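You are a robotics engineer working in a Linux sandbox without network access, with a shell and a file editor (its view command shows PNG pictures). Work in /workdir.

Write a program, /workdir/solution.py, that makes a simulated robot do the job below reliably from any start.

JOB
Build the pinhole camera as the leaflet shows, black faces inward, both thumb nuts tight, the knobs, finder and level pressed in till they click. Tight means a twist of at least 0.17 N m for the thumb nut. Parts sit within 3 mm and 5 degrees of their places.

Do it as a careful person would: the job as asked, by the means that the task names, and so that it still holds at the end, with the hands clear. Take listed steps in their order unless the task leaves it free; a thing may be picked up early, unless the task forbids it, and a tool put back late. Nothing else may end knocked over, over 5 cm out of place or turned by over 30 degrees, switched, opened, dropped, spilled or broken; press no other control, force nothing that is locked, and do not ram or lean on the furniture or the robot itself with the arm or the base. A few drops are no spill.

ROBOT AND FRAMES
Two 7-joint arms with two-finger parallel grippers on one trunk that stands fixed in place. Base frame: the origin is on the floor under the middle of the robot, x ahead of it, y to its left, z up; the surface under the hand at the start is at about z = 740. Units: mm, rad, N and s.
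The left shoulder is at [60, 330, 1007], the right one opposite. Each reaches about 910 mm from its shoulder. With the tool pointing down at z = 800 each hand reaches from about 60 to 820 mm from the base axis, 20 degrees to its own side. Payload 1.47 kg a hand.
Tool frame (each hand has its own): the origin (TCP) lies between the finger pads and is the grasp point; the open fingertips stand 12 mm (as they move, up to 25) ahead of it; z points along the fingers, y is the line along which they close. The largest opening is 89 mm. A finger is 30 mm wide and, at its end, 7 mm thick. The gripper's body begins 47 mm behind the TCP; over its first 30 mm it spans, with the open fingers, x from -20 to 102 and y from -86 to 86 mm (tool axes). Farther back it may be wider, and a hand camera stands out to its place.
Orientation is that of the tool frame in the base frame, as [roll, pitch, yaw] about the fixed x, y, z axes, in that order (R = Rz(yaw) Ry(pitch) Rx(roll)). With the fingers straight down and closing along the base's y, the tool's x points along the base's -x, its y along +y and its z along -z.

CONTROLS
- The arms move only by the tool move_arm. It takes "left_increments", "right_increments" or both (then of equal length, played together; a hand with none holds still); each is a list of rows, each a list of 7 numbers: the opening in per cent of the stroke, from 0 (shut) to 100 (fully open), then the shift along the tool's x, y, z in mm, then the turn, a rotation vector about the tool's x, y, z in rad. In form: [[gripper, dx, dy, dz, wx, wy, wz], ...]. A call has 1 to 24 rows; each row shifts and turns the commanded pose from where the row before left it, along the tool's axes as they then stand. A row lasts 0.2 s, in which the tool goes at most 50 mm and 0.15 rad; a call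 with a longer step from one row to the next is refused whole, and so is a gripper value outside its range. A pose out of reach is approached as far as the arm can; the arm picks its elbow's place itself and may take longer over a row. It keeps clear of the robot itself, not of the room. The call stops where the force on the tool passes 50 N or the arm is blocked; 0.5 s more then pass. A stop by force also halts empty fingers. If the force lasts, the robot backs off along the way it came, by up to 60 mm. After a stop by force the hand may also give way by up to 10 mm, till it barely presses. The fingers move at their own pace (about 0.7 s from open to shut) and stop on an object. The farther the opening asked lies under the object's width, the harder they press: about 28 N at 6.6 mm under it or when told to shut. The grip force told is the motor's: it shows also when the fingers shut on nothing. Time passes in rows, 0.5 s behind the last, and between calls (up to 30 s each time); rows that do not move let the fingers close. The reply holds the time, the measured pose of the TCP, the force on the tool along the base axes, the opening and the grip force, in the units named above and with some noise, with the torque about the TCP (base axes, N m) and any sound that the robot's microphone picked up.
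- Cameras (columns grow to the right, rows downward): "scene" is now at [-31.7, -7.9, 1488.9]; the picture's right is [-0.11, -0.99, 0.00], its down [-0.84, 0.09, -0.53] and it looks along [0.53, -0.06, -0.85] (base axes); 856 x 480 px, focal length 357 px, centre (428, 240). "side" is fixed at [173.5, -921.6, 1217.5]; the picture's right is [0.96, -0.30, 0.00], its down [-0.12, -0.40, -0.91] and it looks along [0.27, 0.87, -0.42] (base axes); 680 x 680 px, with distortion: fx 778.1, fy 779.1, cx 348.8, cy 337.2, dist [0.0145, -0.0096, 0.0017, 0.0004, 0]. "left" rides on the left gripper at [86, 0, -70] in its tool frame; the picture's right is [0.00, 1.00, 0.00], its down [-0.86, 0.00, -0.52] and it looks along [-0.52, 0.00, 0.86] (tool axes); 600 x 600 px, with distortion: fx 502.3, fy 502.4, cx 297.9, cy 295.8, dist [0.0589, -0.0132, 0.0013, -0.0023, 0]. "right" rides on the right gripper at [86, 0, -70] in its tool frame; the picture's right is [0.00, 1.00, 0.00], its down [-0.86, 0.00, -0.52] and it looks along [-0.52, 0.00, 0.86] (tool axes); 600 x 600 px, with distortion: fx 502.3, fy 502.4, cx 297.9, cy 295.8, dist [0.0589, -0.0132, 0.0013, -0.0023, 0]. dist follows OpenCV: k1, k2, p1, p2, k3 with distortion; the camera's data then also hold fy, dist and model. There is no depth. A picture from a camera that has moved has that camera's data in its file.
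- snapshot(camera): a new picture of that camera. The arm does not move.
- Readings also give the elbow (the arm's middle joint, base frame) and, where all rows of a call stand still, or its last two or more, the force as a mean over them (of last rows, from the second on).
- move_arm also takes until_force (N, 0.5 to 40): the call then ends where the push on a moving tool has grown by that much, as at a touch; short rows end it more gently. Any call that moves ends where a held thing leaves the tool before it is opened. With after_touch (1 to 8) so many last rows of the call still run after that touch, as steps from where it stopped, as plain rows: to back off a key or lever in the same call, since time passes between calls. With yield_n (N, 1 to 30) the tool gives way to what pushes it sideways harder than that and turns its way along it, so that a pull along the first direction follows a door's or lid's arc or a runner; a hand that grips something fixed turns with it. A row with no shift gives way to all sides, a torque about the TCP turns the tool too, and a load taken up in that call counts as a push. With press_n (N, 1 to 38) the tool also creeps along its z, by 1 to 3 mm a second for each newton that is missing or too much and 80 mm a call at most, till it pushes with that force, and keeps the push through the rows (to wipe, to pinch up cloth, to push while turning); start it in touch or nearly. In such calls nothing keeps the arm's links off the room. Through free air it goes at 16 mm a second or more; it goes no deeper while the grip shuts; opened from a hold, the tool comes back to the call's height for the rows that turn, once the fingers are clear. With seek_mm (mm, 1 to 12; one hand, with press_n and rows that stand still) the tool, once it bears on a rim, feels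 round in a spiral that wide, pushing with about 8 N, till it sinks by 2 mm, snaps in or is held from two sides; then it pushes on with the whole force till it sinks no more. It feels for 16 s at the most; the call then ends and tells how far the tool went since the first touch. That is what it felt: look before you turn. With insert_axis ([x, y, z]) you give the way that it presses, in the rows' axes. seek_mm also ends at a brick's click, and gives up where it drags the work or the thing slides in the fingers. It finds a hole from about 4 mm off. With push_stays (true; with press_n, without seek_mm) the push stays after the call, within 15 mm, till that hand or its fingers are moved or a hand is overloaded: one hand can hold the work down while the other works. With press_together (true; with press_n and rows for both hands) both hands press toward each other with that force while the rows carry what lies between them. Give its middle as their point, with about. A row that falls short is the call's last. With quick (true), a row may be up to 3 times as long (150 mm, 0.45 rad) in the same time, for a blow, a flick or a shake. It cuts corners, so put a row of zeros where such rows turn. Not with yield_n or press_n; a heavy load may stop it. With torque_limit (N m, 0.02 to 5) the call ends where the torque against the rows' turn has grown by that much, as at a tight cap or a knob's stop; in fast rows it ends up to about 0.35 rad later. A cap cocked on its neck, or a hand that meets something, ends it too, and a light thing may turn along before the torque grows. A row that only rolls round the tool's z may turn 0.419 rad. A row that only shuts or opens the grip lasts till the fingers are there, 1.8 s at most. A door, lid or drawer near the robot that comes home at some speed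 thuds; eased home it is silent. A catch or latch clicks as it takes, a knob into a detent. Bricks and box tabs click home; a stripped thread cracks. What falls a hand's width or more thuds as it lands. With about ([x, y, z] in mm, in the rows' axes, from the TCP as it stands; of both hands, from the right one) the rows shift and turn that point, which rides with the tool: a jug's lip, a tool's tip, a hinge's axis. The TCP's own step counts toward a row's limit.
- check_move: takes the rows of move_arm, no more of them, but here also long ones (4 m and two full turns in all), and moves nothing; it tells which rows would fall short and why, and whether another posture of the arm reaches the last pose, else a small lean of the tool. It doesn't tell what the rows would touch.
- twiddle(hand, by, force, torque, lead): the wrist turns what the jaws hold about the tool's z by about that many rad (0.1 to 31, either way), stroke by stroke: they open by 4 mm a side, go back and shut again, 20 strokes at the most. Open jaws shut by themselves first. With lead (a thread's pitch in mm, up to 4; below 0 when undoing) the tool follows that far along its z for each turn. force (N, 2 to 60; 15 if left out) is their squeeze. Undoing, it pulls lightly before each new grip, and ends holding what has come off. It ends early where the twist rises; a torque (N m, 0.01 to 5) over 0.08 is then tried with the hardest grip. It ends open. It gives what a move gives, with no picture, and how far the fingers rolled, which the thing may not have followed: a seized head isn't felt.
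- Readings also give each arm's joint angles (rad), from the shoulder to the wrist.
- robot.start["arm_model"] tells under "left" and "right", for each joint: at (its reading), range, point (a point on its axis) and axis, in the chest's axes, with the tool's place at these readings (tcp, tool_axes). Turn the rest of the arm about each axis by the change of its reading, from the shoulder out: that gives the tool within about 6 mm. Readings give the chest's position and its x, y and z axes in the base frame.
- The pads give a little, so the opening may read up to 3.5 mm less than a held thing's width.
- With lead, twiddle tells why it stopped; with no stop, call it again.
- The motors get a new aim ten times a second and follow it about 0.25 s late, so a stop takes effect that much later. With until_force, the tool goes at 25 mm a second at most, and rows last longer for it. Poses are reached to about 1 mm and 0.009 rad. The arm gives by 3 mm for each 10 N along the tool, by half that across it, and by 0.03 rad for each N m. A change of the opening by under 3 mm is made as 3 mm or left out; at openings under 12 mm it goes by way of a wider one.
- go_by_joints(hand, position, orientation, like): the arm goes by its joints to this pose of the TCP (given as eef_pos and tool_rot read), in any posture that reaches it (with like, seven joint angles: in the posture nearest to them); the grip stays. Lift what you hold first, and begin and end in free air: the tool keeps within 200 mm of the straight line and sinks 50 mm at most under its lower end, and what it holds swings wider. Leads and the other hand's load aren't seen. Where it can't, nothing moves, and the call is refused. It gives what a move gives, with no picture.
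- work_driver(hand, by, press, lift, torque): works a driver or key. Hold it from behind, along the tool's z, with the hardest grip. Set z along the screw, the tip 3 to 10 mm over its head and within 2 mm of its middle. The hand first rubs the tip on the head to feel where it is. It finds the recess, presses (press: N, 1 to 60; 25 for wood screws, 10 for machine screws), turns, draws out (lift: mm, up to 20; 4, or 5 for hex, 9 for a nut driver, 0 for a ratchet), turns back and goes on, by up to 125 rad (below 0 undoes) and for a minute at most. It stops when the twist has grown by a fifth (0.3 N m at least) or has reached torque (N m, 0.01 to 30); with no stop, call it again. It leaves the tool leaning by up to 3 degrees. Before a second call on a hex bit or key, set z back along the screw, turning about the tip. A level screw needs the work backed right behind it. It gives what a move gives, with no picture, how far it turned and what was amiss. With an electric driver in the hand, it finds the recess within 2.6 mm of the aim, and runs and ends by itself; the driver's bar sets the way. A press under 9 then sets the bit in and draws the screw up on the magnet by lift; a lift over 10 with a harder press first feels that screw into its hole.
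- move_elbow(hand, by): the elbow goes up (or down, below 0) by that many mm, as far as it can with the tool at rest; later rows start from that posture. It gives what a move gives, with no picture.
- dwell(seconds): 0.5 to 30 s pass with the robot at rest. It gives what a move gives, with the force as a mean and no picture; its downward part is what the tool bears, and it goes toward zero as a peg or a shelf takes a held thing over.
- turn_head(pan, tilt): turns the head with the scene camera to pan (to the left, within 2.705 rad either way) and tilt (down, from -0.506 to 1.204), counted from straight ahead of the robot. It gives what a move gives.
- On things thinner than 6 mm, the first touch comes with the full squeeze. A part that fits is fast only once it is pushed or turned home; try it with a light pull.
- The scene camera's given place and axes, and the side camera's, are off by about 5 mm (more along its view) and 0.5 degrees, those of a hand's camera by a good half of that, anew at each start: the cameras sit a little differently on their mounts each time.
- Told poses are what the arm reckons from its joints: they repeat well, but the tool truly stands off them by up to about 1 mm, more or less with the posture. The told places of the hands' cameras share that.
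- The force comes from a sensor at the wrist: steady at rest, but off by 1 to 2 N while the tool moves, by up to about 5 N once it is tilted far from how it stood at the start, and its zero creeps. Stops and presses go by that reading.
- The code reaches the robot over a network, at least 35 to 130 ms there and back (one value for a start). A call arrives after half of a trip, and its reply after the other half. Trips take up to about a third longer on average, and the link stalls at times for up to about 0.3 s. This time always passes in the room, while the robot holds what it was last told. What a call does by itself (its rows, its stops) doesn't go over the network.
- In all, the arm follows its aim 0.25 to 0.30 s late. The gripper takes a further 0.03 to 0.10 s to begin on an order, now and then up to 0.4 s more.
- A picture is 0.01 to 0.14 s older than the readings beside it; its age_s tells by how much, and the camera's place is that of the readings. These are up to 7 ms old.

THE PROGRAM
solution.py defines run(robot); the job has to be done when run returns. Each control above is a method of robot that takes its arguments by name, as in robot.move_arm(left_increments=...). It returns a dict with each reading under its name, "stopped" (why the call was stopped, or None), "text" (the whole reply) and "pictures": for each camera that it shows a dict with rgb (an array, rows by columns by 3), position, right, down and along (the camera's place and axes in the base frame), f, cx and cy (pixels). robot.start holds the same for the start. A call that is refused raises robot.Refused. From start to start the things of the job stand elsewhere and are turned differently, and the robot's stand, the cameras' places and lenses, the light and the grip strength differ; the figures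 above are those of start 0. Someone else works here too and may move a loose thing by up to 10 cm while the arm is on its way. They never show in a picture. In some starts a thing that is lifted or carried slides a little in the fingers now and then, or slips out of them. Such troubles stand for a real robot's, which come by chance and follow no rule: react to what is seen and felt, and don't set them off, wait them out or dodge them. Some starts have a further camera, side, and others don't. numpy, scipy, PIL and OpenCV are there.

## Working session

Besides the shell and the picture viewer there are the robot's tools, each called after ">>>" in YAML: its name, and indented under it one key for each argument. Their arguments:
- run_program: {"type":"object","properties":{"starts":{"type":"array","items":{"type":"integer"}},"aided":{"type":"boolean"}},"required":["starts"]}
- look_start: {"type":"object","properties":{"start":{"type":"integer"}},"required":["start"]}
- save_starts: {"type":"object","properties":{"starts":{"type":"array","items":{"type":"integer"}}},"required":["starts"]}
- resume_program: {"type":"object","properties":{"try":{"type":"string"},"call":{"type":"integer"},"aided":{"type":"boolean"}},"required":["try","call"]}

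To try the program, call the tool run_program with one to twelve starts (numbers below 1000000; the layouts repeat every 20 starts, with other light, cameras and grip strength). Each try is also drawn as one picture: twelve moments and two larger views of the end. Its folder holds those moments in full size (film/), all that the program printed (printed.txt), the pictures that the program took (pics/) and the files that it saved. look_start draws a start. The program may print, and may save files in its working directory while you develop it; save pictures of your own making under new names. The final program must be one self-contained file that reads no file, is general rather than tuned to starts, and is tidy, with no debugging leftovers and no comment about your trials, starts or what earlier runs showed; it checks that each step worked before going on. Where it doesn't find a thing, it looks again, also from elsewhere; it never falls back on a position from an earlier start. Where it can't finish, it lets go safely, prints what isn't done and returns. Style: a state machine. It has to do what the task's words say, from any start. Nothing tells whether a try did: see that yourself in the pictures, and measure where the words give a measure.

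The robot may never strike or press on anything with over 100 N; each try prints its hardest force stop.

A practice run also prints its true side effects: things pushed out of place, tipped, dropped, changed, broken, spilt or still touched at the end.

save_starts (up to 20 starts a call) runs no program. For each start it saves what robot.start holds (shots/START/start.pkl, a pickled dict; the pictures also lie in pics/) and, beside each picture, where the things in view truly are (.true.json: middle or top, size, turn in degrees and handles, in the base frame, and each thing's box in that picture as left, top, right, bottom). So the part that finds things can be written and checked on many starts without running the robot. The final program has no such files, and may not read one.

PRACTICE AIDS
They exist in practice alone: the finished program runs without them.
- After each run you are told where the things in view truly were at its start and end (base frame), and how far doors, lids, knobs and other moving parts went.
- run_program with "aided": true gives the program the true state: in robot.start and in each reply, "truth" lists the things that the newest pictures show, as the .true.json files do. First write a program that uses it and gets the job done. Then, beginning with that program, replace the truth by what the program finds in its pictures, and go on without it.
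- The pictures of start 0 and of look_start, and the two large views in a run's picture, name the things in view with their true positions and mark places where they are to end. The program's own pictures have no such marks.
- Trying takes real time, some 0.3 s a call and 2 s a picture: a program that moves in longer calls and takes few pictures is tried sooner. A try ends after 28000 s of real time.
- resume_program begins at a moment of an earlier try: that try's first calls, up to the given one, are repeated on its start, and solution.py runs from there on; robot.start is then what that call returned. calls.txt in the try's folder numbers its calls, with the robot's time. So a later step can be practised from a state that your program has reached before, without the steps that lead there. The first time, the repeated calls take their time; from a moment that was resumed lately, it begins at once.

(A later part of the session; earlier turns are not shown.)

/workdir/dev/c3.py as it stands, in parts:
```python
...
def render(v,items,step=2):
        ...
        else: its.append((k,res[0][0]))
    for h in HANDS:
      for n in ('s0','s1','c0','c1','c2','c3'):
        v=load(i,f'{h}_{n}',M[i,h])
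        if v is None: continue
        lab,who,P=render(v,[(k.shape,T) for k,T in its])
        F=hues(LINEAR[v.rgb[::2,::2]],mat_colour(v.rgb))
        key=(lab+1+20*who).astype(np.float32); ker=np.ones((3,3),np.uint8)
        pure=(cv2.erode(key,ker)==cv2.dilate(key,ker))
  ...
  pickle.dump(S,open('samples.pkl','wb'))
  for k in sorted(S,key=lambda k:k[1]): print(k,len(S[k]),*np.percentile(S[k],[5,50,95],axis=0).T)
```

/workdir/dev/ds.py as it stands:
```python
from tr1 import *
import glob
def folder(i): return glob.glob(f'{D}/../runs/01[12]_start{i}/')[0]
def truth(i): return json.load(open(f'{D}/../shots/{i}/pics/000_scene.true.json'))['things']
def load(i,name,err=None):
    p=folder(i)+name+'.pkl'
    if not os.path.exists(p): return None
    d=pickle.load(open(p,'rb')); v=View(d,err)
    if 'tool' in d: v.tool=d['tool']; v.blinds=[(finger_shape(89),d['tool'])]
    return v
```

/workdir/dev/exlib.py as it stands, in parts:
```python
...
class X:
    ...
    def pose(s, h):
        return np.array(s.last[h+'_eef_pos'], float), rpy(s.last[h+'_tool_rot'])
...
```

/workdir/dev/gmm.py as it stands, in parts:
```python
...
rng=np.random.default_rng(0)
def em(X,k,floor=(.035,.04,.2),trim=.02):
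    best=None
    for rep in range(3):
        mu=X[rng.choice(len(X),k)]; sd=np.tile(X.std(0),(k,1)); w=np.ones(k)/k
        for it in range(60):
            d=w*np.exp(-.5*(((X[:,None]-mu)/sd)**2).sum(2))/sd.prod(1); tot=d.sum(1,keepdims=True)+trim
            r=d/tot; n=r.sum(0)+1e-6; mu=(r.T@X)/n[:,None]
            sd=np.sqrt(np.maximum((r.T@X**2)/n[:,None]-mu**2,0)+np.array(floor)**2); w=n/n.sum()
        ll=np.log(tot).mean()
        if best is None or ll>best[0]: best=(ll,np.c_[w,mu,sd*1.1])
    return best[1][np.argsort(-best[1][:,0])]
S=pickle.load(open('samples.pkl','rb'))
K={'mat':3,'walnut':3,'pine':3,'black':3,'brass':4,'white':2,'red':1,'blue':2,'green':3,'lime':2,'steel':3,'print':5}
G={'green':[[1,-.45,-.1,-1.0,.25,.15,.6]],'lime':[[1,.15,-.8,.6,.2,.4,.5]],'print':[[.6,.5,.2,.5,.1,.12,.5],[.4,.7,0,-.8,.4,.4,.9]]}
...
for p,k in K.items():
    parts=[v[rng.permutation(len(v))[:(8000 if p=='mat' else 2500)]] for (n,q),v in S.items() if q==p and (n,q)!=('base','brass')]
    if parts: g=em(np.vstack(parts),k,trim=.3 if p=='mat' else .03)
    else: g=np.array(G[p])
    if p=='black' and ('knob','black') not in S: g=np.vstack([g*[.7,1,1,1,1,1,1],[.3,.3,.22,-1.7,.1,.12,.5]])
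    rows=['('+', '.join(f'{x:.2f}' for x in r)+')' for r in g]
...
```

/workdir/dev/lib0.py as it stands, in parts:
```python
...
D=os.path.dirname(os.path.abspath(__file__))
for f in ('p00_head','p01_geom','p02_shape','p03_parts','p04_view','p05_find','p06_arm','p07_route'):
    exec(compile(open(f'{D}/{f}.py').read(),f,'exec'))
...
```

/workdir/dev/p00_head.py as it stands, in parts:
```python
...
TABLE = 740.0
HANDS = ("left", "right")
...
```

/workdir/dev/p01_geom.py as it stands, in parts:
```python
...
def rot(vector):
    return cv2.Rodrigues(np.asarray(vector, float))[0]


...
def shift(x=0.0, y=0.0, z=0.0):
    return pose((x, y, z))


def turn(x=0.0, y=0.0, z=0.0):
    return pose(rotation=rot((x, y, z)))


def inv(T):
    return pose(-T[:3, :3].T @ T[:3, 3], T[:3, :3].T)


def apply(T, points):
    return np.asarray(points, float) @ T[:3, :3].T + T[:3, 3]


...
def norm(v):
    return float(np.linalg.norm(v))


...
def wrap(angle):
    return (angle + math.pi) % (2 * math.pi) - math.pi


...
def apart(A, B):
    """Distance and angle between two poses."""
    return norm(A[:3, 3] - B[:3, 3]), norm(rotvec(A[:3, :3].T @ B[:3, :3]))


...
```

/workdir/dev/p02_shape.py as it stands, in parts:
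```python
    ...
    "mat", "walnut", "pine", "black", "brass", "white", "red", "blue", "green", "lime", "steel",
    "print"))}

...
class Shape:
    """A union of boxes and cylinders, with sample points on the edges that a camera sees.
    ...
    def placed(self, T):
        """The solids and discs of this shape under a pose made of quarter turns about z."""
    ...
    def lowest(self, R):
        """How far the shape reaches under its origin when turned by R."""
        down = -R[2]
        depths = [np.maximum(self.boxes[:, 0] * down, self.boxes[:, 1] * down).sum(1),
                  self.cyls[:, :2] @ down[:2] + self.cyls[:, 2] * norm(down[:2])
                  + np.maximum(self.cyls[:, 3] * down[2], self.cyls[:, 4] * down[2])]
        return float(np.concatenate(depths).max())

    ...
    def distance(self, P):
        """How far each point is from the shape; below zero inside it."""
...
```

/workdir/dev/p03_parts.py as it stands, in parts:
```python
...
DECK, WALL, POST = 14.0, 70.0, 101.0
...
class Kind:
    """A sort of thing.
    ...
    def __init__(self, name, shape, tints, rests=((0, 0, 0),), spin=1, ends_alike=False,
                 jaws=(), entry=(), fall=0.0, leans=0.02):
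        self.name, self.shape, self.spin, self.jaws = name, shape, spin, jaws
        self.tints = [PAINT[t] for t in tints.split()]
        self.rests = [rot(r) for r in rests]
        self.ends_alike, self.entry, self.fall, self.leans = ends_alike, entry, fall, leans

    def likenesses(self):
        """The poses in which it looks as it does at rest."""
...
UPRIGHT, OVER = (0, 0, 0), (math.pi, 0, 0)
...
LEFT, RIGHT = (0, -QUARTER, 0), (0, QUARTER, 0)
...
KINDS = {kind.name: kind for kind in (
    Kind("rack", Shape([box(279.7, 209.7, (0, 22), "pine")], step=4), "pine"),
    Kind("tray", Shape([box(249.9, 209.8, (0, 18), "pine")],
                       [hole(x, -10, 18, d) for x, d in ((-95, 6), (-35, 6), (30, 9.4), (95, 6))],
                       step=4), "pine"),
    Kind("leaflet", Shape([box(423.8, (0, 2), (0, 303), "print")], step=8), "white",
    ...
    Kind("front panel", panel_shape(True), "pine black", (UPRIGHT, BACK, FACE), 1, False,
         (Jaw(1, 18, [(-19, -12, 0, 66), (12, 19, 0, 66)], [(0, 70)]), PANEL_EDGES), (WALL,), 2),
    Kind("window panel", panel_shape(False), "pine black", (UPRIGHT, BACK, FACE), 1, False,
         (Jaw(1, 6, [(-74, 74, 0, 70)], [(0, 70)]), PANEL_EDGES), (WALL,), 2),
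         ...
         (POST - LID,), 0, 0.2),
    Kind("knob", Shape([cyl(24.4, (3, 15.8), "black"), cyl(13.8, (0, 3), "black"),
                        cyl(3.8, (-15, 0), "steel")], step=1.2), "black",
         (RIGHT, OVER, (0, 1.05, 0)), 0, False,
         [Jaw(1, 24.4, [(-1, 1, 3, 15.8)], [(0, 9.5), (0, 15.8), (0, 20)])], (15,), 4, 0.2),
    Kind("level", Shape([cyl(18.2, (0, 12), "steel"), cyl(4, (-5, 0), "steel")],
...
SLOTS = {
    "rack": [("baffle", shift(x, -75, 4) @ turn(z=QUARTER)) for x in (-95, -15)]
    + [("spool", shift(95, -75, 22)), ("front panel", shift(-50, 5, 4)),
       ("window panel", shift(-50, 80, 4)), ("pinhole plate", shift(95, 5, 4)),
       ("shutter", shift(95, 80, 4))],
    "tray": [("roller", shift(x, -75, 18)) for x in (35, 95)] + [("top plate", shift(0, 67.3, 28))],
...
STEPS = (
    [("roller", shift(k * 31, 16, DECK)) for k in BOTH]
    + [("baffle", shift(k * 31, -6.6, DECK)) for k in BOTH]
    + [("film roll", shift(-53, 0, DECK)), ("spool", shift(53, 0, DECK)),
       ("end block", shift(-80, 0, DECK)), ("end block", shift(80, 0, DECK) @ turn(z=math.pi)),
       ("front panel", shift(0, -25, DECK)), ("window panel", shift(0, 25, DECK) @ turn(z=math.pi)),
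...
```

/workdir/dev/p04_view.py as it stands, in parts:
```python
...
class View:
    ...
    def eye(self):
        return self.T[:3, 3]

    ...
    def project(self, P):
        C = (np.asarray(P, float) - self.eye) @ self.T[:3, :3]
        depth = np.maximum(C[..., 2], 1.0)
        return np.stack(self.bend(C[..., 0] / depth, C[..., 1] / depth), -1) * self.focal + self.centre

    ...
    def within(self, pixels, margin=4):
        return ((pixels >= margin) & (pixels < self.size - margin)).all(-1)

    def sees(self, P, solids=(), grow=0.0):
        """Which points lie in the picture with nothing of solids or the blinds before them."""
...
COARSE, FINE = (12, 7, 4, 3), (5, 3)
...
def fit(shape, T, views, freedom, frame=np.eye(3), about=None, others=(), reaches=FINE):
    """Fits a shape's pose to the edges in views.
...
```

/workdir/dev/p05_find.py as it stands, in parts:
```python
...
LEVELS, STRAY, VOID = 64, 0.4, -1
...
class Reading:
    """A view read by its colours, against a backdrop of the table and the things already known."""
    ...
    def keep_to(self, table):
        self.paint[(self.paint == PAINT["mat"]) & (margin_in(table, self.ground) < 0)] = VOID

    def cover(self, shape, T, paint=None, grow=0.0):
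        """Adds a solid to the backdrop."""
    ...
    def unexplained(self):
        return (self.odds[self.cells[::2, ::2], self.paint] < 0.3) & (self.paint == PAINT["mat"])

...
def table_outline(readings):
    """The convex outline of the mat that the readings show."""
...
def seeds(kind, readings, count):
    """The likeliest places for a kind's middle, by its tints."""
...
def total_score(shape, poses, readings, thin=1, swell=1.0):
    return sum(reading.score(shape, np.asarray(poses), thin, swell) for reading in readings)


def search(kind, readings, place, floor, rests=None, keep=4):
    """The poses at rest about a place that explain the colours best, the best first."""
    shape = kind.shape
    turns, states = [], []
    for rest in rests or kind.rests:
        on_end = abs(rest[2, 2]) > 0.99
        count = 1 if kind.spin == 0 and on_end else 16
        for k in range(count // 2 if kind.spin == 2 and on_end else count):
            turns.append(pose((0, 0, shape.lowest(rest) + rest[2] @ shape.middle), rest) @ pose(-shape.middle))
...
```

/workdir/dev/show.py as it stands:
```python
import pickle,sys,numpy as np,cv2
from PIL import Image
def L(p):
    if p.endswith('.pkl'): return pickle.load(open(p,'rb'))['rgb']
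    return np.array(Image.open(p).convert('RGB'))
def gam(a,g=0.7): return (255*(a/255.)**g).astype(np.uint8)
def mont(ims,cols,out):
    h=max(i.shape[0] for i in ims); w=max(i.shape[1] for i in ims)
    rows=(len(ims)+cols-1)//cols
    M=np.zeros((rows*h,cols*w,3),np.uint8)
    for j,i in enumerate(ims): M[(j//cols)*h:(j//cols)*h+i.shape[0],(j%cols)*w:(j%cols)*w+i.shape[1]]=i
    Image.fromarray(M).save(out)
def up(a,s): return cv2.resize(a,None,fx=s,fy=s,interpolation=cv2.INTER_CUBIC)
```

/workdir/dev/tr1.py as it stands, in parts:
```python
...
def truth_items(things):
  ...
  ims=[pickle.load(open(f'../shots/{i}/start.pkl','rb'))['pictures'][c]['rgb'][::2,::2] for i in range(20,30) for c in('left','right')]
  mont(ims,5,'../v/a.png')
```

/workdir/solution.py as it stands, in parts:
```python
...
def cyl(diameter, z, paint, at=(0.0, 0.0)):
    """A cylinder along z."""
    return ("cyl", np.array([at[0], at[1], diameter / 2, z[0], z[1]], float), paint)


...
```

```bash
cd /workdir/dev; python - <<'EOF'
s=open('p05_find.py').read()
a=s.index("def search(kind"); 
s=s[:a]+'''def search(kind, readings, place, floor, keep):
    """The poses at rest about a place that explain the colours best, each with its oddness."""
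    shape, turns, states, odd = kind.shape, [], [], []
    for number, rest in enumerate(kind.rests):
        on_end = abs(rest[2, 2]) > 0.99
        count = 1 if kind.spin == 0 and on_end else 16
        for k in range(count // 2 if kind.spin == 2 and on_end else count):
            turns.append(pose((0, 0, shape.lowest(rest) + rest[2] @ shape.middle), rest) @ pose(-shape.middle))
            states.append((place[0], place[1], 2 * math.pi * k / count))
            odd.append(number >= kind.usual)
    turns, states, odd = np.array(turns), np.array(states), np.array(odd)

    def poses(states, turns):
        T = np.tile(np.eye(4), states.shape[:-1] + (1, 1))
        T[..., 0, 0] = T[..., 1, 1] = np.cos(states[..., 2])
        T[..., 1, 0], T[..., 0, 1] = np.sin(states[..., 2]), -np.sin(states[..., 2])
        T[..., :2, 3], T[..., 2, 3] = states[..., :2], floor(states[..., :2])
        return T @ turns

    moves = np.vstack([np.zeros(3), np.eye(3), -np.eye(3)]) * (0.22 * shape.radius, 0.22 * shape.radius, 0.25)
    for sweep in range(14):
        trials = states[:, None] + moves * 0.79 ** sweep
        gain = total_score(shape, poses(trials, turns[:, None]).reshape(-1, 4, 4), readings,
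                           5 if sweep < 4 else 3 if sweep < 9 else 1)[0].reshape(len(states), -1)
        states, gain = trials[np.arange(len(states)), gain.argmax(1)], gain.max(1)
        chosen = []
        for k in np.argsort(0.15 * odd * np.abs(gain) - gain):
            twins = [j for j in chosen if abs(wrap(states[k, 2] - states[j, 2])) < 0.15]
            if not any((turns[k] == turns[j]).all() for j in twins):
                chosen.append(k)
        chosen = chosen[:max(keep, int(len(states) * 0.75))]
        states, turns, odd = states[chosen], turns[chosen], odd[chosen]
    return list(zip(poses(states, turns), odd))[:keep]


class Find:
    """A pose for a kind, refined on the edges, with how well the pictures bear it out."""

    def __init__(self, kind, T, readings, others=(), loose=3.0, odd=False):
        shape, views = kind.shape, [reading.view for reading in readings]
        lean = kind.leans if abs(T[2, 2]) < 0.99 else 0.012
        self.kind, self.odd = kind, odd
        self.T, self.support, self.samples = fit(
            shape, T, views, (loose, loose, 0.8, lean, lean, 2 * loose / shape.radius),
            others=near_to(others, shape, T), reaches=(7, 4, 3))
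        self.middle = apply(self.T, shape.middle)
        self.gain, self.area = total_score(shape, [self.T], readings)[:, 0]
        gain, area = total_score(shape, [self.T], readings, swell=1.35)[:, 0]
        self.purity = self.gain / max(self.area, 30)
        self.halo = (gain - self.gain) / max(area - self.area, 30)
        self.merit = self.purity + self.support - 0.6 * max(self.halo + 0.4, 0)


def near_to(solids, shape, T, within=90.0):
    middle = apply(T, shape.middle)
    return [(other, U) for other, U in solids
            if other.distance(apply(inv(U), middle)[None])[0] < shape.radius + within]


def best_of(finds):
    """Of several readings of one thing, that which explains most."""
    most = max(find.area for find in finds) + 1
    return max(finds, key=lambda find: find.gain / most + 1.5 * find.support - 0.1 * find.odd)


def clutter_in(reading):
    """Round stand-ins for the large things in a picture that nothing known explains."""
    cell, corner = 4.0, np.array([0.0, -1000.0])
    rows, columns = np.mgrid[0:300, 0:500]
    ground = np.dstack([corner[0] + cell * rows, corner[1] + cell * columns, np.full(rows.shape, TABLE)])
    seen = cv2.remap(reading.unexplained().astype(np.uint8),
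                     (reading.view.project(ground) / 2).astype(np.float32), None, cv2.INTER_NEAREST)
    large = cv2.morphologyEx(seen, cv2.MORPH_OPEN, cv2.getStructuringElement(cv2.MORPH_ELLIPSE, (11, 11)))
    for outline in cv2.findContours(large, cv2.RETR_EXTERNAL, cv2.CHAIN_APPROX_SIMPLE)[0]:
        (column, row), radius = cv2.minEnclosingCircle(outline)
        yield corner + cell * np.array([row, column]), cell * radius


'''
open('p05_find.py','w').write(s)
s=open('p03_parts.py').read()
s=s.replace("fall=0.0, leans=0.02):","fall=0.0, leans=0.02, usual=1):").replace("        self.rests = [rot(r) for r in rests]","        self.rests, self.usual = [rot(r) for r in rests], usual")
s=s.replace("(15,), 4, 0.2),","(15,), 4, 0.2, 3),").replace('''PANEL_EDGES), (WALL,), 2),
    Kind("window''','''PANEL_EDGES), (WALL,), 2, usual=3),
    Kind("window''')
open('p03_parts.py','w').write(s)
EOF
cat > p08_bench.py <<'EOF'
# ---------------------------------------------------------------- what is on the table

LOOSE = ("front panel", "end block", "film roll", "finder", "level", "thumb nut", "knob")
SMALL = ("finder", "level", "thumb nut", "knob")
FOUND = 0.65


class Thing:
    def __init__(self, kind, T):
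        self.kind, self.T = kind, T

    @property
    def solid(self):
        return self.kind.shape, self.T

    @property
    def middle(self):
        return apply(self.T, self.kind.shape.middle)


class Bench:
    """The table, the loose things on it and the camera as far as it is built."""

    def __init__(self):
        self.table, self.base = None, None
        self.things, self.clutter, self.built = [], [], []

    def named(self, *names):
        return [thing for thing in self.things if thing.kind.name in names]

    def solids(self, *without):
        return [thing.solid for thing in self.things if thing not in without] + self.clutter

    def floor(self, places):
        """The height of the table or holder at places (x, y)."""
        z = np.full(np.shape(places)[:-1], TABLE)
        for holder in self.named(*SLOTS):
            top = holder.kind.shape.hi
            z = z + top[2] * (np.abs((places - holder.T[:2, 3]) @ holder.T[:2, :2]) < top[:2]).all(-1)
        return z

    def read(self, view, *without):
        return Reading(view, self.table, self.solids(*without))

    def finds(self, kind, readings, places, keep=3, without=()):
        """What is found of a kind at places, the best first."""
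        found = []
        for place in places:
            near = [r for r in readings if r.view.within(r.view.project(place), -kind.shape.radius)]
            if near:
                found.append(best_of([Find(kind, T, near, self.solids(*without), odd=odd)
                                      for T, odd in search(kind, near, place, self.floor, keep)]))
        distinct = []
        for find in sorted(found, key=lambda find: -find.merit):
            room = np.sort(kind.shape.hi - kind.shape.lo)[1] * 0.7
            if find.merit > FOUND and all(norm(find.middle - other.middle) > room for other in distinct):
                distinct.append(find)
        return distinct

    def add(self, kind, T, readings):
        self.things.append(Thing(kind, T))
        for reading in readings:
            reading.cover(kind.shape, T, grow=1.0)
        return self.things[-1]

    def missing(self, name):
        wanted = sum(step == name for step, _ in STEPS[len(self.built):]) if KINDS[name].jaws else 1
        return wanted - len(self.named(name))

    def seek(self, name, readings):
        """Adds the things of a kind that aren't known yet, as far as the readings show them."""
        kind, count = KINDS[name], self.missing(name)
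        if count > 0:
            for find in self.finds(kind, readings, seeds(kind, readings, count + 3))[:count]:
                thing = self.add(kind, find.T, readings)
                if name in SLOTS:
                    self.unpack(thing, readings)

    def unpack(self, holder, readings):
        """Adds the parts in a holder's slots."""
        slots = [(KINDS[name], slot) for name, slot in SLOTS[holder.kind.name]]
        holder.T = max((holder.T, holder.T @ turn(z=math.pi)), key=lambda T: sum(
            total_score(kind.shape, [T @ slot], readings)[0, 0] for kind, slot in slots))
        for kind, slot in slots:
            find = Find(kind, holder.T @ slot, readings, [holder.solid], loose=1.0)
            if kind.name not in LOOSE or find.purity > -0.3 and find.support > 0.45:
                self.add(kind, holder.T @ slot, readings)

    def survey(self, views, head, names):
        """Reads pictures from above, and one from the head, for the kinds named."""
        readings = [Reading(view) for view in views + [head]]
        if self.table is None:
            self.table = table_outline(readings)
        for reading in readings:
            reading.keep_to(self.table)
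            for shape, T in self.solids():
                reading.cover(shape, T, grow=1.0)
        close = readings[:-1]
        for name in names:
            if name == SMALL[0] and not self.clutter:
                self.mark_clutter(readings)
            known = len(self.things)
            self.seek(name, readings if name == "leaflet" else close)
            for thing in self.things[known:]:
                readings[-1].cover(*thing.solid, grow=10.0)

    def mark_clutter(self, readings):
        for reading in readings:
            for place, radius in clutter_in(reading):
                if all(shape.distance(apply(inv(T), (*place, TABLE + 5))[None])[0] > 25
                       for shape, T in self.solids()):
                    shape = Shape([cyl(2 * min(radius, 60), (0, 100), "print")], step=30)
                    self.clutter.append((shape, shift(*place, TABLE)))
        for reading, solid in itertools.product(readings, self.clutter):
            reading.cover(*solid, VOID)


EOF
sed -i "s/'p07_route'):/'p07_route','p08_bench'):/" lib0.py
cat > d1.py <<'EOF'
from ds import *
import sys,time
M=pickle.load(open('mounts.pkl','rb'))
REC=[]
_f=Bench.finds
def finds(self,kind,*a,**k):
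    global FOUND
    import lib0; lib0.FOUND=-9; r=_f(self,kind,*a,**k); lib0.FOUND=FOUND
    REC.append((kind.name,self.missing(kind.name),r)); return [f for f in r if f.merit>FOUND]
Bench.finds=finds
def process(i):
    views=[load(i,f'{h}_{n}',M[i,h]) for h in HANDS for n in('s0','s1')]
    b=Bench(); b.survey(views,load(i,'scene'),('leaflet','rack','tray','base')+LOOSE); return b,views
if __name__=='__main__':
  out={}
  for i in map(int,sys.argv[1:]):
    REC.clear(); t=time.time(); b,views=process(i); t=time.time()-t
    tr=truth_items(truth(i)); s=f'{i} {t:.0f}s cl{[(int(T[0,3]),int(T[1,3]),int(sh.hi[0])) for sh,T in b.clutter]}'
    for name,n,r in REC:
        k=KINDS[name]; s+=f' |{name[:7]}'
        for j,f in enumerate(r[:n+1]):
            e=[(apart(f.T@Lk@pose(k.shape.middle),T@pose(k.shape.middle))) for kk,Ts in tr if kk is k for T in Ts for Lk in k.likenesses()]
            e=min(e,key=lambda x:x[0]+10*x[1]) if e else (0,0)
            if j<n: s+=f' {f.merit:.2f}'+(f'!{e[0]:.0f}/{math.degrees(e[1]):.0f}' if e[0]>6 or e[1]>.2 else '')
            elif f.merit>.4: s+=f' ({f.merit:.2f})'
    print(s,[n for n in KINDS if b.missing(n)],flush=True)
    pickle.dump(([(t.kind.name,t.T) for t in b.things],[(sh.hi[0],T) for sh,T in b.clutter],b.table),open(f'/tmp/bench{i}.pkl','wb'))
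EOF
export OMP_NUM_THREADS=1; (python d1.py $(seq 20 29) > /tmp/a.txt 2>&1 & python d1.py $(seq 30 39) > /tmp/b.txt 2>&1; wait); cat /tmp/a.txt /tmp/b.txt
```

```text
20 7s cl[(772, 328, 48), (810, -550, 42), (230, 438, 59)] |leaflet 1.50 (0.65) |rack 1.74!0/180 (0.72) |tray 1.55 (0.49) |base 1.73 |end blo 1.64 1.63 (0.51) |film ro 1.54 |finder 0.78 |level 0.77 |thumb n 1.41 0.91!372/51 (0.75) |knob 1.66 1.48 (1.26) []
21 7s cl[(768, 534, 47), (802, -354, 38)] |leaflet 1.33 |rack 1.63 (0.61) |tray 1.53 (0.76) |base 1.67 |front p 1.43 (0.83) |end blo 1.73 1.54!5/179 (0.81) |film ro 1.52 |finder 1.50 |level 0.78 |thumb n 1.44 0.94!791/0 (0.67) |knob 1.34 1.31 (1.12) []
22 7s cl[(908, -360, 44), (912, 542, 60), (918, -110, 60)] |leaflet 0.71 (0.44) |rack 1.61 (0.64) |tray 1.50 |base 1.69 |front p 1.54 |end blo 1.66 1.54 (1.15) |film ro 1.39 |finder 1.20 (0.70) |level 0.73 |thumb n 1.40 1.30 |knob 1.45 1.29 (0.90) []
23 8s cl[(911, -455, 40), (894, 440, 60), (822, -74, 60)] |leaflet 1.12 |rack 1.71!1/180 (1.00) |tray 1.55 |base 1.71 (0.44) |front p 0.57!33/0 (0.40) |end blo 1.66 1.48 (0.48) |film ro 1.50 |finder 1.48 |level 0.78 |thumb n 1.39 1.05 (0.60) |knob 1.45 1.08 (0.83) ['front panel']
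24 8s cl[(832, 344, 26), (838, -498, 42)] |leaflet 1.41 (1.10) |rack 1.71!3/180 (1.17) |tray 1.46 (0.75) |base 1.55 |front p 1.30 (0.72) |end blo 1.54 1.30 (0.98) |film ro 1.34 |finder 0.75 |level 1.15 |thumb n 1.35!214/50 1.18 (1.15) |knob 1.59 1.27 (0.53) []
25 9s cl[(766, 544, 37), (764, -122, 25), (224, 426, 60)] |leaflet 1.37 (0.42) |rack 1.09!520/6 (1.01) |tray 1.37!551/174 |base 1.59 |front p 0.80!915/104 (0.59) |end blo 1.65 1.42 (1.05) |film ro 1.42 |finder 0.29 |level 0.52 |thumb n 1.38 1.24 (1.17) |knob 1.42 1.34 (1.20) ['level', 'finder']
26 8s cl[(776, 418, 59), (814, -454, 43)] |leaflet 1.48 |rack 1.73!1/180 (0.83) |tray 1.52 |base 1.65 |front p 1.50 (0.66) |end blo 1.58 1.50 (0.72) |film ro 1.56 |finder 0.80 |level 0.77 (0.74) |thumb n 1.42 0.94!165/5 (0.62) |knob 1.36 1.23 (1.03) []
27 7s cl[(842, -354, 38), (848, 538, 60)] |leaflet 1.59 |rack 1.80 (1.05) |tray 1.42 |base 1.64 (1.00) |front p 1.56 (1.00) |end blo 1.68 1.47 (0.90) |film ro 1.48 |finder 1.07 |level 1.02 |thumb n 1.32 1.29 (0.60) |knob 1.27 1.24 (0.54) []
28 8s cl[(770, 482, 47), (742, -100, 50), (806, -401, 43), (254, 562, 60)] |leaflet 1.36 |rack 1.27!6/180 (1.21) |tray 1.51 (0.60) |base 1.65 |front p 1.58!3/180 (0.83) |end blo 1.48 1.45 (0.65) |film ro 1.36 |finder 1.53 (1.03) |level 0.76 |thumb n 1.43 0.84!459/5 (0.71) |knob 1.49 1.48 (1.06) []
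29 8s cl[(824, 328, 37), (848, -562, 36)] |leaflet 1.49 |rack 1.51!3/180 (0.99) |tray 1.41 (0.87) |base 1.59 |front p 1.39!3/180 (0.74) |end blo 1.73 1.53 (0.72) |film ro 1.39 |finder 1.15 (0.51) |level 0.69 |thumb n 1.24!707/50 1.00 (0.87) |knob 1.26 1.13 []
30 7s cl[(750, -128, 36), (851, -409, 41), (846, 480, 60)] |leaflet 0.66 |rack 1.52!1/180 (0.92) |tray 1.44 |base 1.60 (0.60) |front p 0.61!32/1 |end blo 1.47 1.34 (0.95) |film ro 1.48 |finder 1.01 (0.45) |level 0.56 |thumb n 1.42 0.60!7/100 |knob 1.33 1.10 (0.68) ['front panel', 'thumb nut', 'level']
31 8s cl[(796, 188, 29), (896, -408, 41), (890, 476, 60), (911, 3, 60)] |leaflet 0.54 |rack 1.63 (0.83) |tray 1.46 |base 1.59 |front p 1.46 |end blo 1.52 1.51 (1.00) |film ro 1.51 |finder 1.32 |level 1.19 (0.53) |thumb n 1.35 0.79!716/50 (0.70) |knob 1.35 1.31 (0.54) ['leaflet']
32 6s cl[(925, -467, 43), (920, 438, 60)] |leaflet 1.35 |rack 1.59 (1.27) |tray 1.49 |base 1.65 |front p 1.46!2/179 (0.82) |end blo 1.59 1.46 (0.68) |film ro 1.36 |finder 1.47 |level 0.87 |thumb n 1.25 0.40!6/84 |knob 1.66 1.47 (0.81) ['thumb nut']
33 8s cl[(754, 172, 36), (824, 344, 21), (851, -516, 44), (834, 202, 60)] |leaflet 1.04 |rack 1.72 (0.76) |tray 1.48 (0.87) |base 1.63 (1.13) |front p 1.62 (0.67) |end blo 1.71 1.47 (1.26) |film ro 1.50 |finder 0.82 |level 0.73 |thumb n 1.41 0.96 |knob 1.38 1.17 (0.82) []
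34 9s cl[(772, 384, 40), (770, 128, 26), (644, 262, 36), (236, 514, 36)] |leaflet 1.33 (0.89) |rack 1.21!15/1 (1.19) |tray 1.48 (1.14) |base 1.72 |front p 0.76!721/177 (0.64) |end blo 1.59 1.50 (0.54) |film ro 1.60 |finder 0.81 (0.78) |level 0.70 (0.65) |thumb n 1.43 1.28 (0.56) |knob 1.34 1.30 (0.95) []
35 8s cl[(828, 344, 21), (850, -514, 42)] |leaflet 1.54 (0.78) |rack 1.41!12/180 (1.15) |tray 1.41 (1.05) |base 1.39 |front p 1.58 (0.66) |end blo 1.50 1.30 (0.87) |film ro 1.13 |finder 1.54 |level 0.49 |thumb n 1.50 1.01!506/5 (0.90) |knob 1.19 1.00 (0.96) ['level']
36 7s cl[(906, -559, 44), (906, 328, 60)] |leaflet 1.43 |rack 1.81!1/180 (1.32) |tray 1.57 |base 1.67 |front p 1.39 (0.87) |end blo 1.72 1.65 (1.53) |film ro 1.49 |finder 0.88 |level 0.63 |thumb n 1.43 1.39!724/3 (1.34) |knob 1.49 1.40 ['level']
37 8s cl[(768, 330, 43), (789, -543, 43)] |leaflet 1.50 |rack 1.61 (0.75) |tray 1.43 (0.47) |base 1.66 |front p 1.49 (0.76) |end blo 1.73 1.40 (0.51) |film ro 1.34 |finder 0.82 |level 0.80 |thumb n 1.51 1.30 (0.77) |knob 1.30 1.12 []
38 8s cl[(800, -170, 60), (910, -502, 41), (907, 387, 60), (927, -20, 60)] |leaflet 0.35 |rack 1.38 (1.25) |tray 1.45 |base 1.60 (0.84) |front p 0.84!32/1 |end blo 1.52 1.44 (1.14) |film ro 1.41 |finder 0.98 |level 0.88 |thumb n 1.31 1.19 |knob 1.41 1.33 ['leaflet']
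39 6s cl[(872, -400, 44), (852, 498, 60)] |leaflet 1.26 |rack 1.74!1/180 (0.75) |tray 1.41 |base 1.67 |end blo 1.47 1.35 (0.88) |film ro 1.50 |finder 1.42 |level 0.52 |thumb n 1.25 0.58!7/30 |knob 1.40 1.26 (0.70) ['thumb nut', 'level']
```

```bash
cd /workdir/dev; cat > d2.py <<'EOF'
from ds import *
import sys
M=pickle.load(open('mounts.pkl','rb'))
names=sys.argv[1].split(','); ims=[]
for i in range(20,40):
    th,cl,tb=pickle.load(open(f'/tmp/bench{i}.pkl','rb'))
    vs=[v for v in (load(i,f'{h}_{n}',M[i,h]) for h in HANDS for n in('s0','s1','c0','c1','c2','c3')) if v]
    for name in names:
        Ts=[T for n,T in th if n==name]; k=KINDS[name]
        for j in range(sum(s==name for s,_ in STEPS)):
            im=np.zeros((96,96,3),np.uint8)
            if j<len(Ts):
                c=apply(Ts[j],k.shape.middle)
                ok=[v for v in vs if v.within(v.project(c),30) and v.sees(c[None])[0]]
                if ok:
                    v=min(ok,key=lambda v:norm(v.eye-c)); u=v.project(c); r=int(1.5*k.shape.radius*502/norm(v.eye-c))
                    P,_=v.outline(k.shape,Ts[j]); uv=v.project(apply(Ts[j],P))
                    im=cv2.resize(cv2.getRectSubPix(gam(v.rgb),(2*r,2*r),tuple(map(float,u))),(96,96),interpolation=cv2.INTER_CUBIC)
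                    for p in (uv[::2]-u)*48/r+47.5:
                        if 0<=p[0]<95 and 0<=p[1]<95: im[int(p[1]+.5),int(p[0]+.5)]=(255,0,255)
            cv2.putText(im,str(i),(0,10),0,.35,(255,255,0)); ims.append(im)
mont(ims,len(ims)//20*(4 if len(ims)<=80 else 3),'../v/a.png')
EOF
python d2.py "finder,level,knob"
```

```text
(no output)
```

View /workdir/v/a.png

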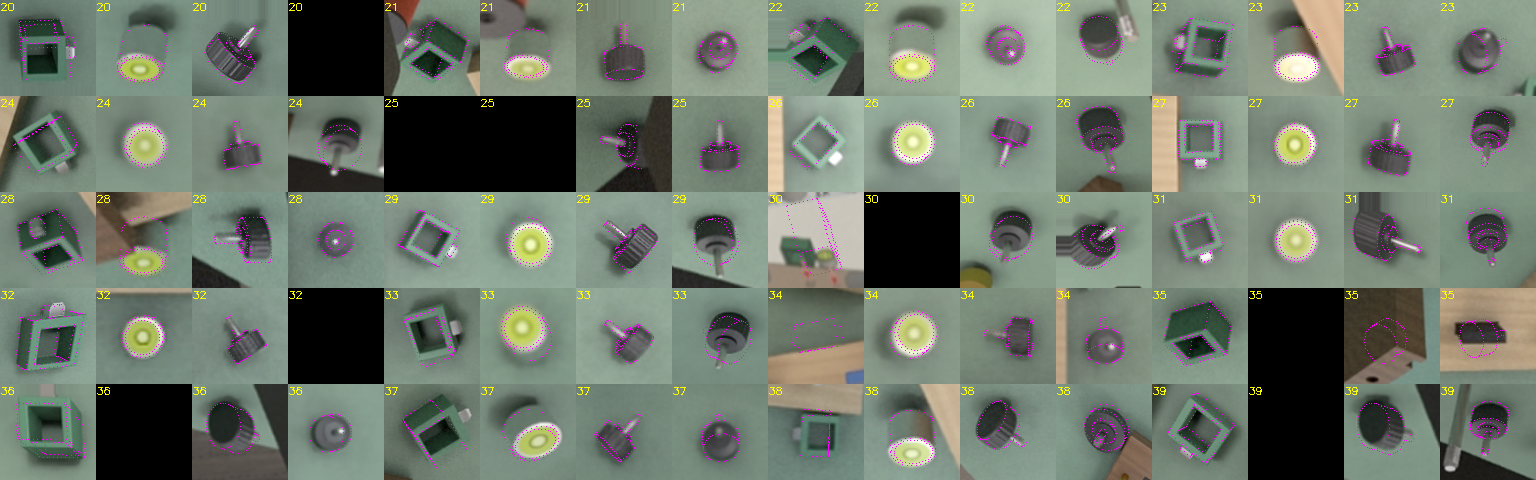

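```bash
cd /workdir/dev; python - <<'EOF'
s=open('p02_shape.py').read()
s=s.replace('    "print"))}','    "print", "grey"))}')
open('p02_shape.py','w').write(s)
s=open('p03_parts.py').read()
s=s.replace('''cyl(24.4, (3, 15.8), "black"), cyl(13.8, (0, 3), "black"),''','''cyl(24.4, (3, 15.8), "grey"), cyl(13.8, (0, 3), "grey"),''').replace('''step=1.2), "black",
         (RIGHT, OVER,''','''step=1.2), "grey",
         (RIGHT, OVER,''')
open('p03_parts.py','w').write(s)
s=open('c3.py').read()
s=s.replace("    for h in HANDS:\n      for n in ('s0'","""    th,cl,tb=pickle.load(open(f'/tmp/bench{i}.pkl','rb'))
    allv=[v for v in (load(i,f'{h}_{n}',M[i,h]) for h in HANDS for n in('s0','s1','c0','c1','c2','c3')) if v]
    for n,T in th:
        if n=='leaflet' and i in (20,21,24,25,26,27,28,29,32,34,35,36,37): its.append((KINDS[n],T))
        if n in('finder','level','knob') and not (n=='finder' and i in(30,34,24,38)) and not (n=='knob' and i in (35,25,24,26,29,30,33)):
            T2,q,c=fit(KINDS[n].shape,T,allv,[2,2,.5,.02,.02,.1],others=[(k.shape,U) for k,U in its],reaches=(5,3))
            its.append((KINDS[n],T2))
    for h in HANDS:
      for n in ('s0'""").replace("for n in ('s0','s1','c0','c1','c2','c3'):\n        v=load","for n in ('s0','s1','c0','c1','c2','c3'):\n        v=load")
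s=s.replace("lab,who,P=render(v,[(k.shape,T) for k,T in its])","lab,who,P=render(v,[(k.shape,T) for k,T in its],1 if n[0]=='s' else 2); st=1 if n[0]=='s' else 2").replace("v.rgb[::2,::2]","v.rgb[::st,::st]")
s=s.replace("key=(lab+1+20*who)","key=(lab+1+20*who)")
s=s.replace("  for k in sorted(S,key=lambda k:k[1]): print","  for k in [k for k in S if k[0] in('finder','level','knob','leaflet','thumb nut')]: print")
open('c3.py','w').write(s)
s=open('gmm.py').read()
s=s.replace("mu=X[rng.choice(len(X),k)]; sd=np.tile(X.std(0),(k,1))","from scipy.cluster.vq import kmeans2; mu=kmeans2(X/[.1,.1,.5],k,minit='++',seed=rep)[0]*[.1,.1,.5]; sd=np.tile(X.std(0)/2+.02,(k,1))")
s=s.replace("'brass':4","'brass':5").replace("'green':3,'lime':2,'steel':3,'print':5}","'green':4,'lime':3,'steel':4,'print':5,'grey':3}").replace("'black':3","'black':2").replace("    if p=='black' and ('knob'","    if 0 and ('knob'")
s=s.replace("[:(8000 if p=='mat' else 2500)]","[:(8000 if p in('mat','print') or n=='thumb nut' else 2500)]")
open('gmm.py','w').write(s)
EOF
export OMP_NUM_THREADS=1; time python c3.py; python gmm.py
```

```text
('leaflet', 'print') 11416 [0.35 0.53 1.01] [-0.28  0.2   0.27] [-1.83  0.52  1.09]
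('thumb nut', 'brass') 25695 [0.39 0.94 1.08] [-1.67 -1.46 -0.58] [-1.37 -0.36  1.51]
('finder', 'green') 13069 [-0.7  -0.43 -0.02] [-0.4  -0.2   0.02] [-2.7  -1.29  0.23]
('finder', 'steel') 813 [-0.16  0.4   0.5 ] [-0.13  0.3   0.41] [-1.52  0.03  1.69]
('knob', 'steel') 990 [0.06 0.43 0.53] [-0.01  0.22  0.36] [-1.62 -0.24  1.27]
('knob', 'grey') 15290 [-0.03  0.32  0.46] [-0.04  0.24  0.39] [-2.66 -1.91 -0.84]
('level', 'lime') 4902 [0.21 0.27 0.39] [-2.47 -1.39 -0.06] [0.38 0.97 1.6 ]
('level', 'steel') 1660 [-0.08  0.02  0.38] [-0.1   0.01  0.15] [-0.97 -0.49  0.43]
COLOURS = {
    "mat": [(0.96, 0.01, 0.00, -0.00, 0.06, 0.06, 0.38),
            (0.03, 0.02, -0.05, -1.03, 0.07, 0.07, 0.50),
            (0.01, 0.00, -0.08, -1.28, 0.07, 0.07, 0.53)],
    "walnut": [(0.46, 1.06, -0.19, -0.94, 0.09, 0.12, 0.37),
               (0.28, 0.88, 0.08, -0.36, 0.08, 0.09, 0.34),
               (0.26, 0.80, -0.33, -1.85, 0.23, 0.12, 0.50)],
    "pine": [(0.48, 0.78, -0.22, 0.60, 0.06, 0.08, 0.34),
             (0.43, 0.87, -0.35, -0.17, 0.07, 0.08, 0.49),
             (0.10, 0.68, -0.39, -1.24, 0.11, 0.11, 0.51)],
    "black": [(0.51, 0.16, 0.04, -2.75, 0.13, 0.09, 0.28),
              (0.49, 0.28, 0.20, -2.39, 0.09, 0.08, 0.30)],
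    "brass": [(0.32, 1.04, -1.07, -0.89, 0.18, 0.37, 0.54),
              (0.27, 1.03, -1.53, -0.38, 0.07, 0.13, 0.49),
              (0.18, 0.92, -1.40, 0.69, 0.07, 0.21, 0.55),
              (0.15, 0.49, -1.24, -1.24, 0.12, 0.34, 0.35),
              (0.07, 0.57, -0.54, 1.53, 0.15, 0.49, 0.34)],
    "white": [(0.54, 0.52, 0.19, 0.52, 0.06, 0.09, 0.50),
              (0.46, 0.49, 0.03, -0.33, 0.13, 0.10, 0.48)],
    "red": [(1.00, 2.11, -0.23, -2.10, 0.32, 0.10, 0.40)],
    "blue": [(0.53, 0.40, 0.66, -1.14, 0.22, 0.25, 0.54),
             (0.47, -0.21, 1.26, -0.75, 0.23, 0.18, 0.57)],
    "green": [(0.35, -0.57, -0.33, -1.72, 0.13, 0.09, 0.51),
              (0.35, -0.45, -0.17, -0.19, 0.13, 0.08, 0.45),
              (0.16, -0.28, -0.18, -2.44, 0.12, 0.08, 0.41),
              (0.14, -0.07, 0.01, -0.97, 0.12, 0.08, 1.16)],
    "lime": [(0.48, 0.28, -1.22, 0.98, 0.05, 0.35, 0.31),
             (0.33, 0.23, -2.15, 0.71, 0.05, 0.34, 0.40),
             (0.18, 0.36, -0.33, 1.42, 0.06, 0.32, 0.34)],
    "steel": [(0.44, 0.44, 0.30, -0.55, 0.09, 0.10, 1.22),
              (0.23, 0.08, -0.00, -0.64, 0.15, 0.08, 0.44),
              (0.18, 0.85, -0.30, -0.29, 0.06, 0.07, 0.32),
              (0.15, 0.66, -0.15, -1.56, 0.25, 0.13, 0.77)],
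    "print": [(0.59, 0.52, 0.23, 0.79, 0.05, 0.05, 0.36),
              (0.20, 0.69, -0.02, -0.24, 0.11, 0.15, 0.49),
              (0.13, 0.93, -0.15, -1.70, 0.13, 0.10, 0.31),
              (0.07, 0.35, 0.06, -1.14, 0.28, 0.16, 0.74),
              (0.01, 0.96, -0.79, -0.81, 0.08, 0.25, 0.53)],
    "grey": [(0.43, 0.40, 0.33, -1.41, 0.07, 0.07, 0.49),
             (0.31, 0.05, 0.03, -2.38, 0.10, 0.08, 0.41),
             (0.26, 0.29, 0.21, -2.01, 0.09, 0.08, 0.39)],
}

real	1m5.334s
user	1m1.419s
sys	0m3.684s
```

```bash
cd /workdir/dev; python - <<'EOF'
s=open('p02_shape.py').read().rstrip('\n')
s+='''


def joined(solids):
    """One shape from several (shape, pose) that are upright and square to each other."""
    columns = zip(*(shape.placed(T) for shape, T in solids))
    return Shape(*(list(itertools.chain(*column)) for column in columns))


'''
open('p02_shape.py','w').write(s)
s=open('p08_bench.py').read()
s=s.replace('''        if count > 0:
            for find in self.finds(kind, readings, seeds(kind, readings, count + 3))[:count]:
                thing = self.add(kind, find.T, readings)
''','''        if count > 0:
            sought = loaded(kind) if name in SLOTS else kind
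            for find in self.finds(sought, readings, seeds(kind, readings, count + 3))[:count]:
                thing = self.add(kind, find.T, readings)
''')
s=s.replace('''class Thing:''','''def loaded(holder):
    """A holder together with the parts that are always in it."""
    parts = [(KINDS[name].shape, slot) for name, slot in SLOTS[holder.name] if name not in LOOSE]
    return Kind(holder.name, joined([(holder.shape, np.eye(4))] + parts), "pine")


class Thing:''')
open('p08_bench.py','w').write(s)
s=open('p05_find.py').read()
s=s.replace("others=(), loose=3.0, odd=False):","others=(), odd=False):")
s=s.replace("        self.kind, self.odd = kind, odd\n","        loose = max(3.0, 0.05 * shape.radius)\n        self.kind, self.odd = kind, odd\n")
s=s.replace("reaches=(7, 4, 3))\n        self.middle","reaches=COARSE if loose > 4 else COARSE[1:])\n        self.middle")
open('p05_find.py','w').write(s)
s=open('p08_bench.py').read()
s=s.replace("[holder.solid], loose=1.0)","[holder.solid])")
open('p08_bench.py','w').write(s)
s=open('d1.py').read()
s=s.replace("('leaflet','rack','tray','base')","('leaflet','tray','rack','base')").replace("k.shape.middle),T@pose(k.shape.middle))) for kk,Ts in tr if kk is k for T in Ts for Lk in k.likenesses()]","k.shape.middle),T@pose(k.shape.middle))) for kk,Ts in tr if kk is k for T in Ts for Lk in (k.likenesses() if name!='rack' else [np.eye(4),turn(z=math.pi)])]")
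open('d1.py','w').write(s)
EOF
cat > rs.sh <<'EOF'
export OMP_NUM_THREADS=1; (python d1.py $(seq 20 29) > /tmp/a.txt 2>&1 & python d1.py $(seq 30 39) > /tmp/b.txt 2>&1; wait); cat /tmp/a.txt /tmp/b.txt | sed 's/ cl\[[^]]*\]//'
EOF
bash rs.sh
```

```text
20 8s |leaflet 1.44 (0.69) |tray 1.48 (1.06) |rack 1.68 (0.45) |base 1.73 |end blo 1.65 1.63 (0.48) |film ro 1.55 |finder 0.95 |level 1.10 |thumb n 1.51 1.51 (0.88) |knob 1.73 1.42 (1.13) []
21 9s |leaflet 1.46 |tray 1.45 (1.14) |rack 1.58 |base 1.66 |front p 1.42 (0.82) |end blo 1.75 1.64!3/180 (0.57) |film ro 1.53 |finder 0.94 |level 0.99 (0.74) |thumb n 1.57 1.35 (0.87) |knob 1.47 1.16 (0.67) []
22 8s |leaflet 1.14 |tray 1.47 (1.11) |rack 1.62 |base 1.71 |front p 1.54 |end blo 1.67 1.54 (1.23) |film ro 1.40 |finder 0.85 (0.57) |level 0.93 (0.47) |thumb n 1.56 1.44 |knob 1.52 1.44 (1.22) []
23 9s |leaflet 1.29 |tray 1.54 (1.01) |rack 1.66 |base 1.71 |front p 1.44 (0.47) |end blo 1.68 1.50 (0.47) |film ro 1.50 |finder 1.56 |level 0.97 (0.70) |thumb n 1.55 1.32 (0.68) |knob 1.54 1.27 (0.58) []
24 9s |leaflet 1.30 |tray 1.44 (1.14) |rack 1.62 (1.08) |base 1.56 (0.79) |front p 1.30 (0.67) |end blo 1.55 1.33 (0.92) |film ro 1.36 |finder 0.87 |level 1.08 |thumb n 1.40!214/50 1.30 (1.21) |knob 1.63 1.38 (0.73) []
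25 8s |leaflet 1.34 |tray 1.42 (1.23) |rack 1.67 (1.33) |base 1.59 |end blo 1.65 1.43 (0.83) |film ro 1.42 |finder 0.92 |level 0.74 (0.68) |thumb n 1.53 1.39 (0.51) |knob 1.53 1.44 (1.18) []
26 9s |leaflet 1.52 |tray 1.47 (1.16) |rack 1.69 |base 1.66 |front p 1.51 (0.75) |end blo 1.59 1.51 (0.61) |film ro 1.57 |finder 0.84 |level 0.98 |thumb n 1.55 1.40 |knob 1.45 1.37 []
27 8s |leaflet 1.35 |tray 1.41 (1.23) |rack 1.70 |base 1.64 |front p 1.56 (0.89) |end blo 1.70 1.50 (0.49) |film ro 1.51 |finder 0.88 |level 1.12 |thumb n 1.41 1.41 (0.94) |knob 1.38 1.34 (0.51) []
28 8s |leaflet 1.55 |tray 1.42 (1.12) |rack 1.68 (0.49) |base 1.66 |front p 1.58 (0.78) |end blo 1.49 1.47 (0.46) |film ro 1.38 |finder 0.99 |level 0.93 |thumb n 1.54 1.31 (0.87) |knob 1.63 1.28 []
29 11s |leaflet 1.54 |tray 1.37 (1.09) |rack 1.51 (0.52) |base 1.60 |front p 1.41!3/179 (0.82) |end blo 1.74 1.54 (1.12) |film ro 1.38 |finder 1.26 |level 1.03 |thumb n 1.38 1.36 (1.26) |knob 1.50 1.44 (0.42) []
30 10s |leaflet 0.55 (0.47) |tray 1.44 (1.14) |rack 1.57 |base 1.59 |front p 0.62!32/1 (0.61) |end blo 1.48 1.35 (0.69) |film ro 1.50 |finder 1.63 (0.41) |level 0.85 |thumb n 1.57 1.23 (0.80) |knob 1.41 1.29 (1.01) ['leaflet', 'front panel']
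31 11s |leaflet 1.20 |tray 1.43 (1.14) |rack 1.57 |base 1.60 |front p 1.46 |end blo 1.53 1.51 (0.92) |film ro 1.52 |finder 0.81 (0.54) |level 1.03 (0.57) |thumb n 1.53 1.47 (0.87) |knob 1.48 1.47 []
32 10s |leaflet 1.36 |tray 1.50 (1.12) |rack 1.55 |base 1.64 |front p 1.47 (0.76) |end blo 1.60 1.47 (0.56) |film ro 1.39 |finder 0.80 |level 1.02 |thumb n 1.42 1.39 |knob 1.77 1.62 (0.57) []
33 8s |leaflet 0.92 |tray 1.48 (0.98) |rack 1.63 (0.59) |base 1.64 |front p 1.62 (0.47) |end blo 1.72 1.49 (1.29) |film ro 1.53 |finder 0.96 (0.50) |level 0.94 |thumb n 1.58 1.37 (1.13) |knob 1.51 1.43 []
34 9s |leaflet 1.46 (0.80) |tray 1.40 (1.19) |rack 1.70 (0.55) |base 1.74 |front p 0.86!718/178 (0.77) |end blo 1.59 1.52 (0.58) |film ro 1.59 |finder 0.70 (0.49) |level 1.00 |thumb n 1.53 1.46 (0.52) |knob 1.47 1.45 []
35 10s |leaflet 1.69 |tray 1.41 (1.08) |rack 1.68 (1.07) |base 1.37 |front p 1.58 (0.81) |end blo 1.52 1.32 (0.86) |film ro 1.13 |finder 0.95 |level 1.21 |thumb n 1.64 1.20 (0.98) |knob 1.35 1.35 (0.62) []
36 9s |leaflet 1.67 |tray 1.55 (1.04) |rack 1.69 |base 1.67 |front p 1.42 (0.91) |end blo 1.72 1.67 (1.41) |film ro 1.49 |finder 0.95 (0.49) |level 0.98 |thumb n 1.54 1.50 (1.39) |knob 1.64 1.63 []
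37 10s |leaflet 1.46 |tray 1.39 (1.11) |rack 1.58 (0.65) |base 1.66 |front p 1.49 (0.67) |end blo 1.74 1.41 (0.44) |film ro 1.39 |finder 0.99 |level 0.98 |thumb n 1.62 1.47 (0.70) |knob 1.45 1.32 (0.44) []
38 10s |leaflet 0.98 |tray 1.51 (1.14) |rack 1.56 |base 1.60 (0.73) |front p 0.84!32/1 |end blo 1.54 1.45 (1.19) |film ro 1.45 |finder 1.41 (0.72) |level 0.92 |thumb n 1.46 1.45 (0.83) |knob 1.56 1.47 (0.83) []
39 5s |leaflet 1.14 |tray 1.40 (1.06) |rack 1.62 |base 1.68 (1.55) |end blo 1.48 1.36 (1.19) |film ro 1.51 |finder 1.55 (0.60) |level 0.91 |thumb n 1.45 1.34 (0.67) |knob 1.53 1.36 []
```

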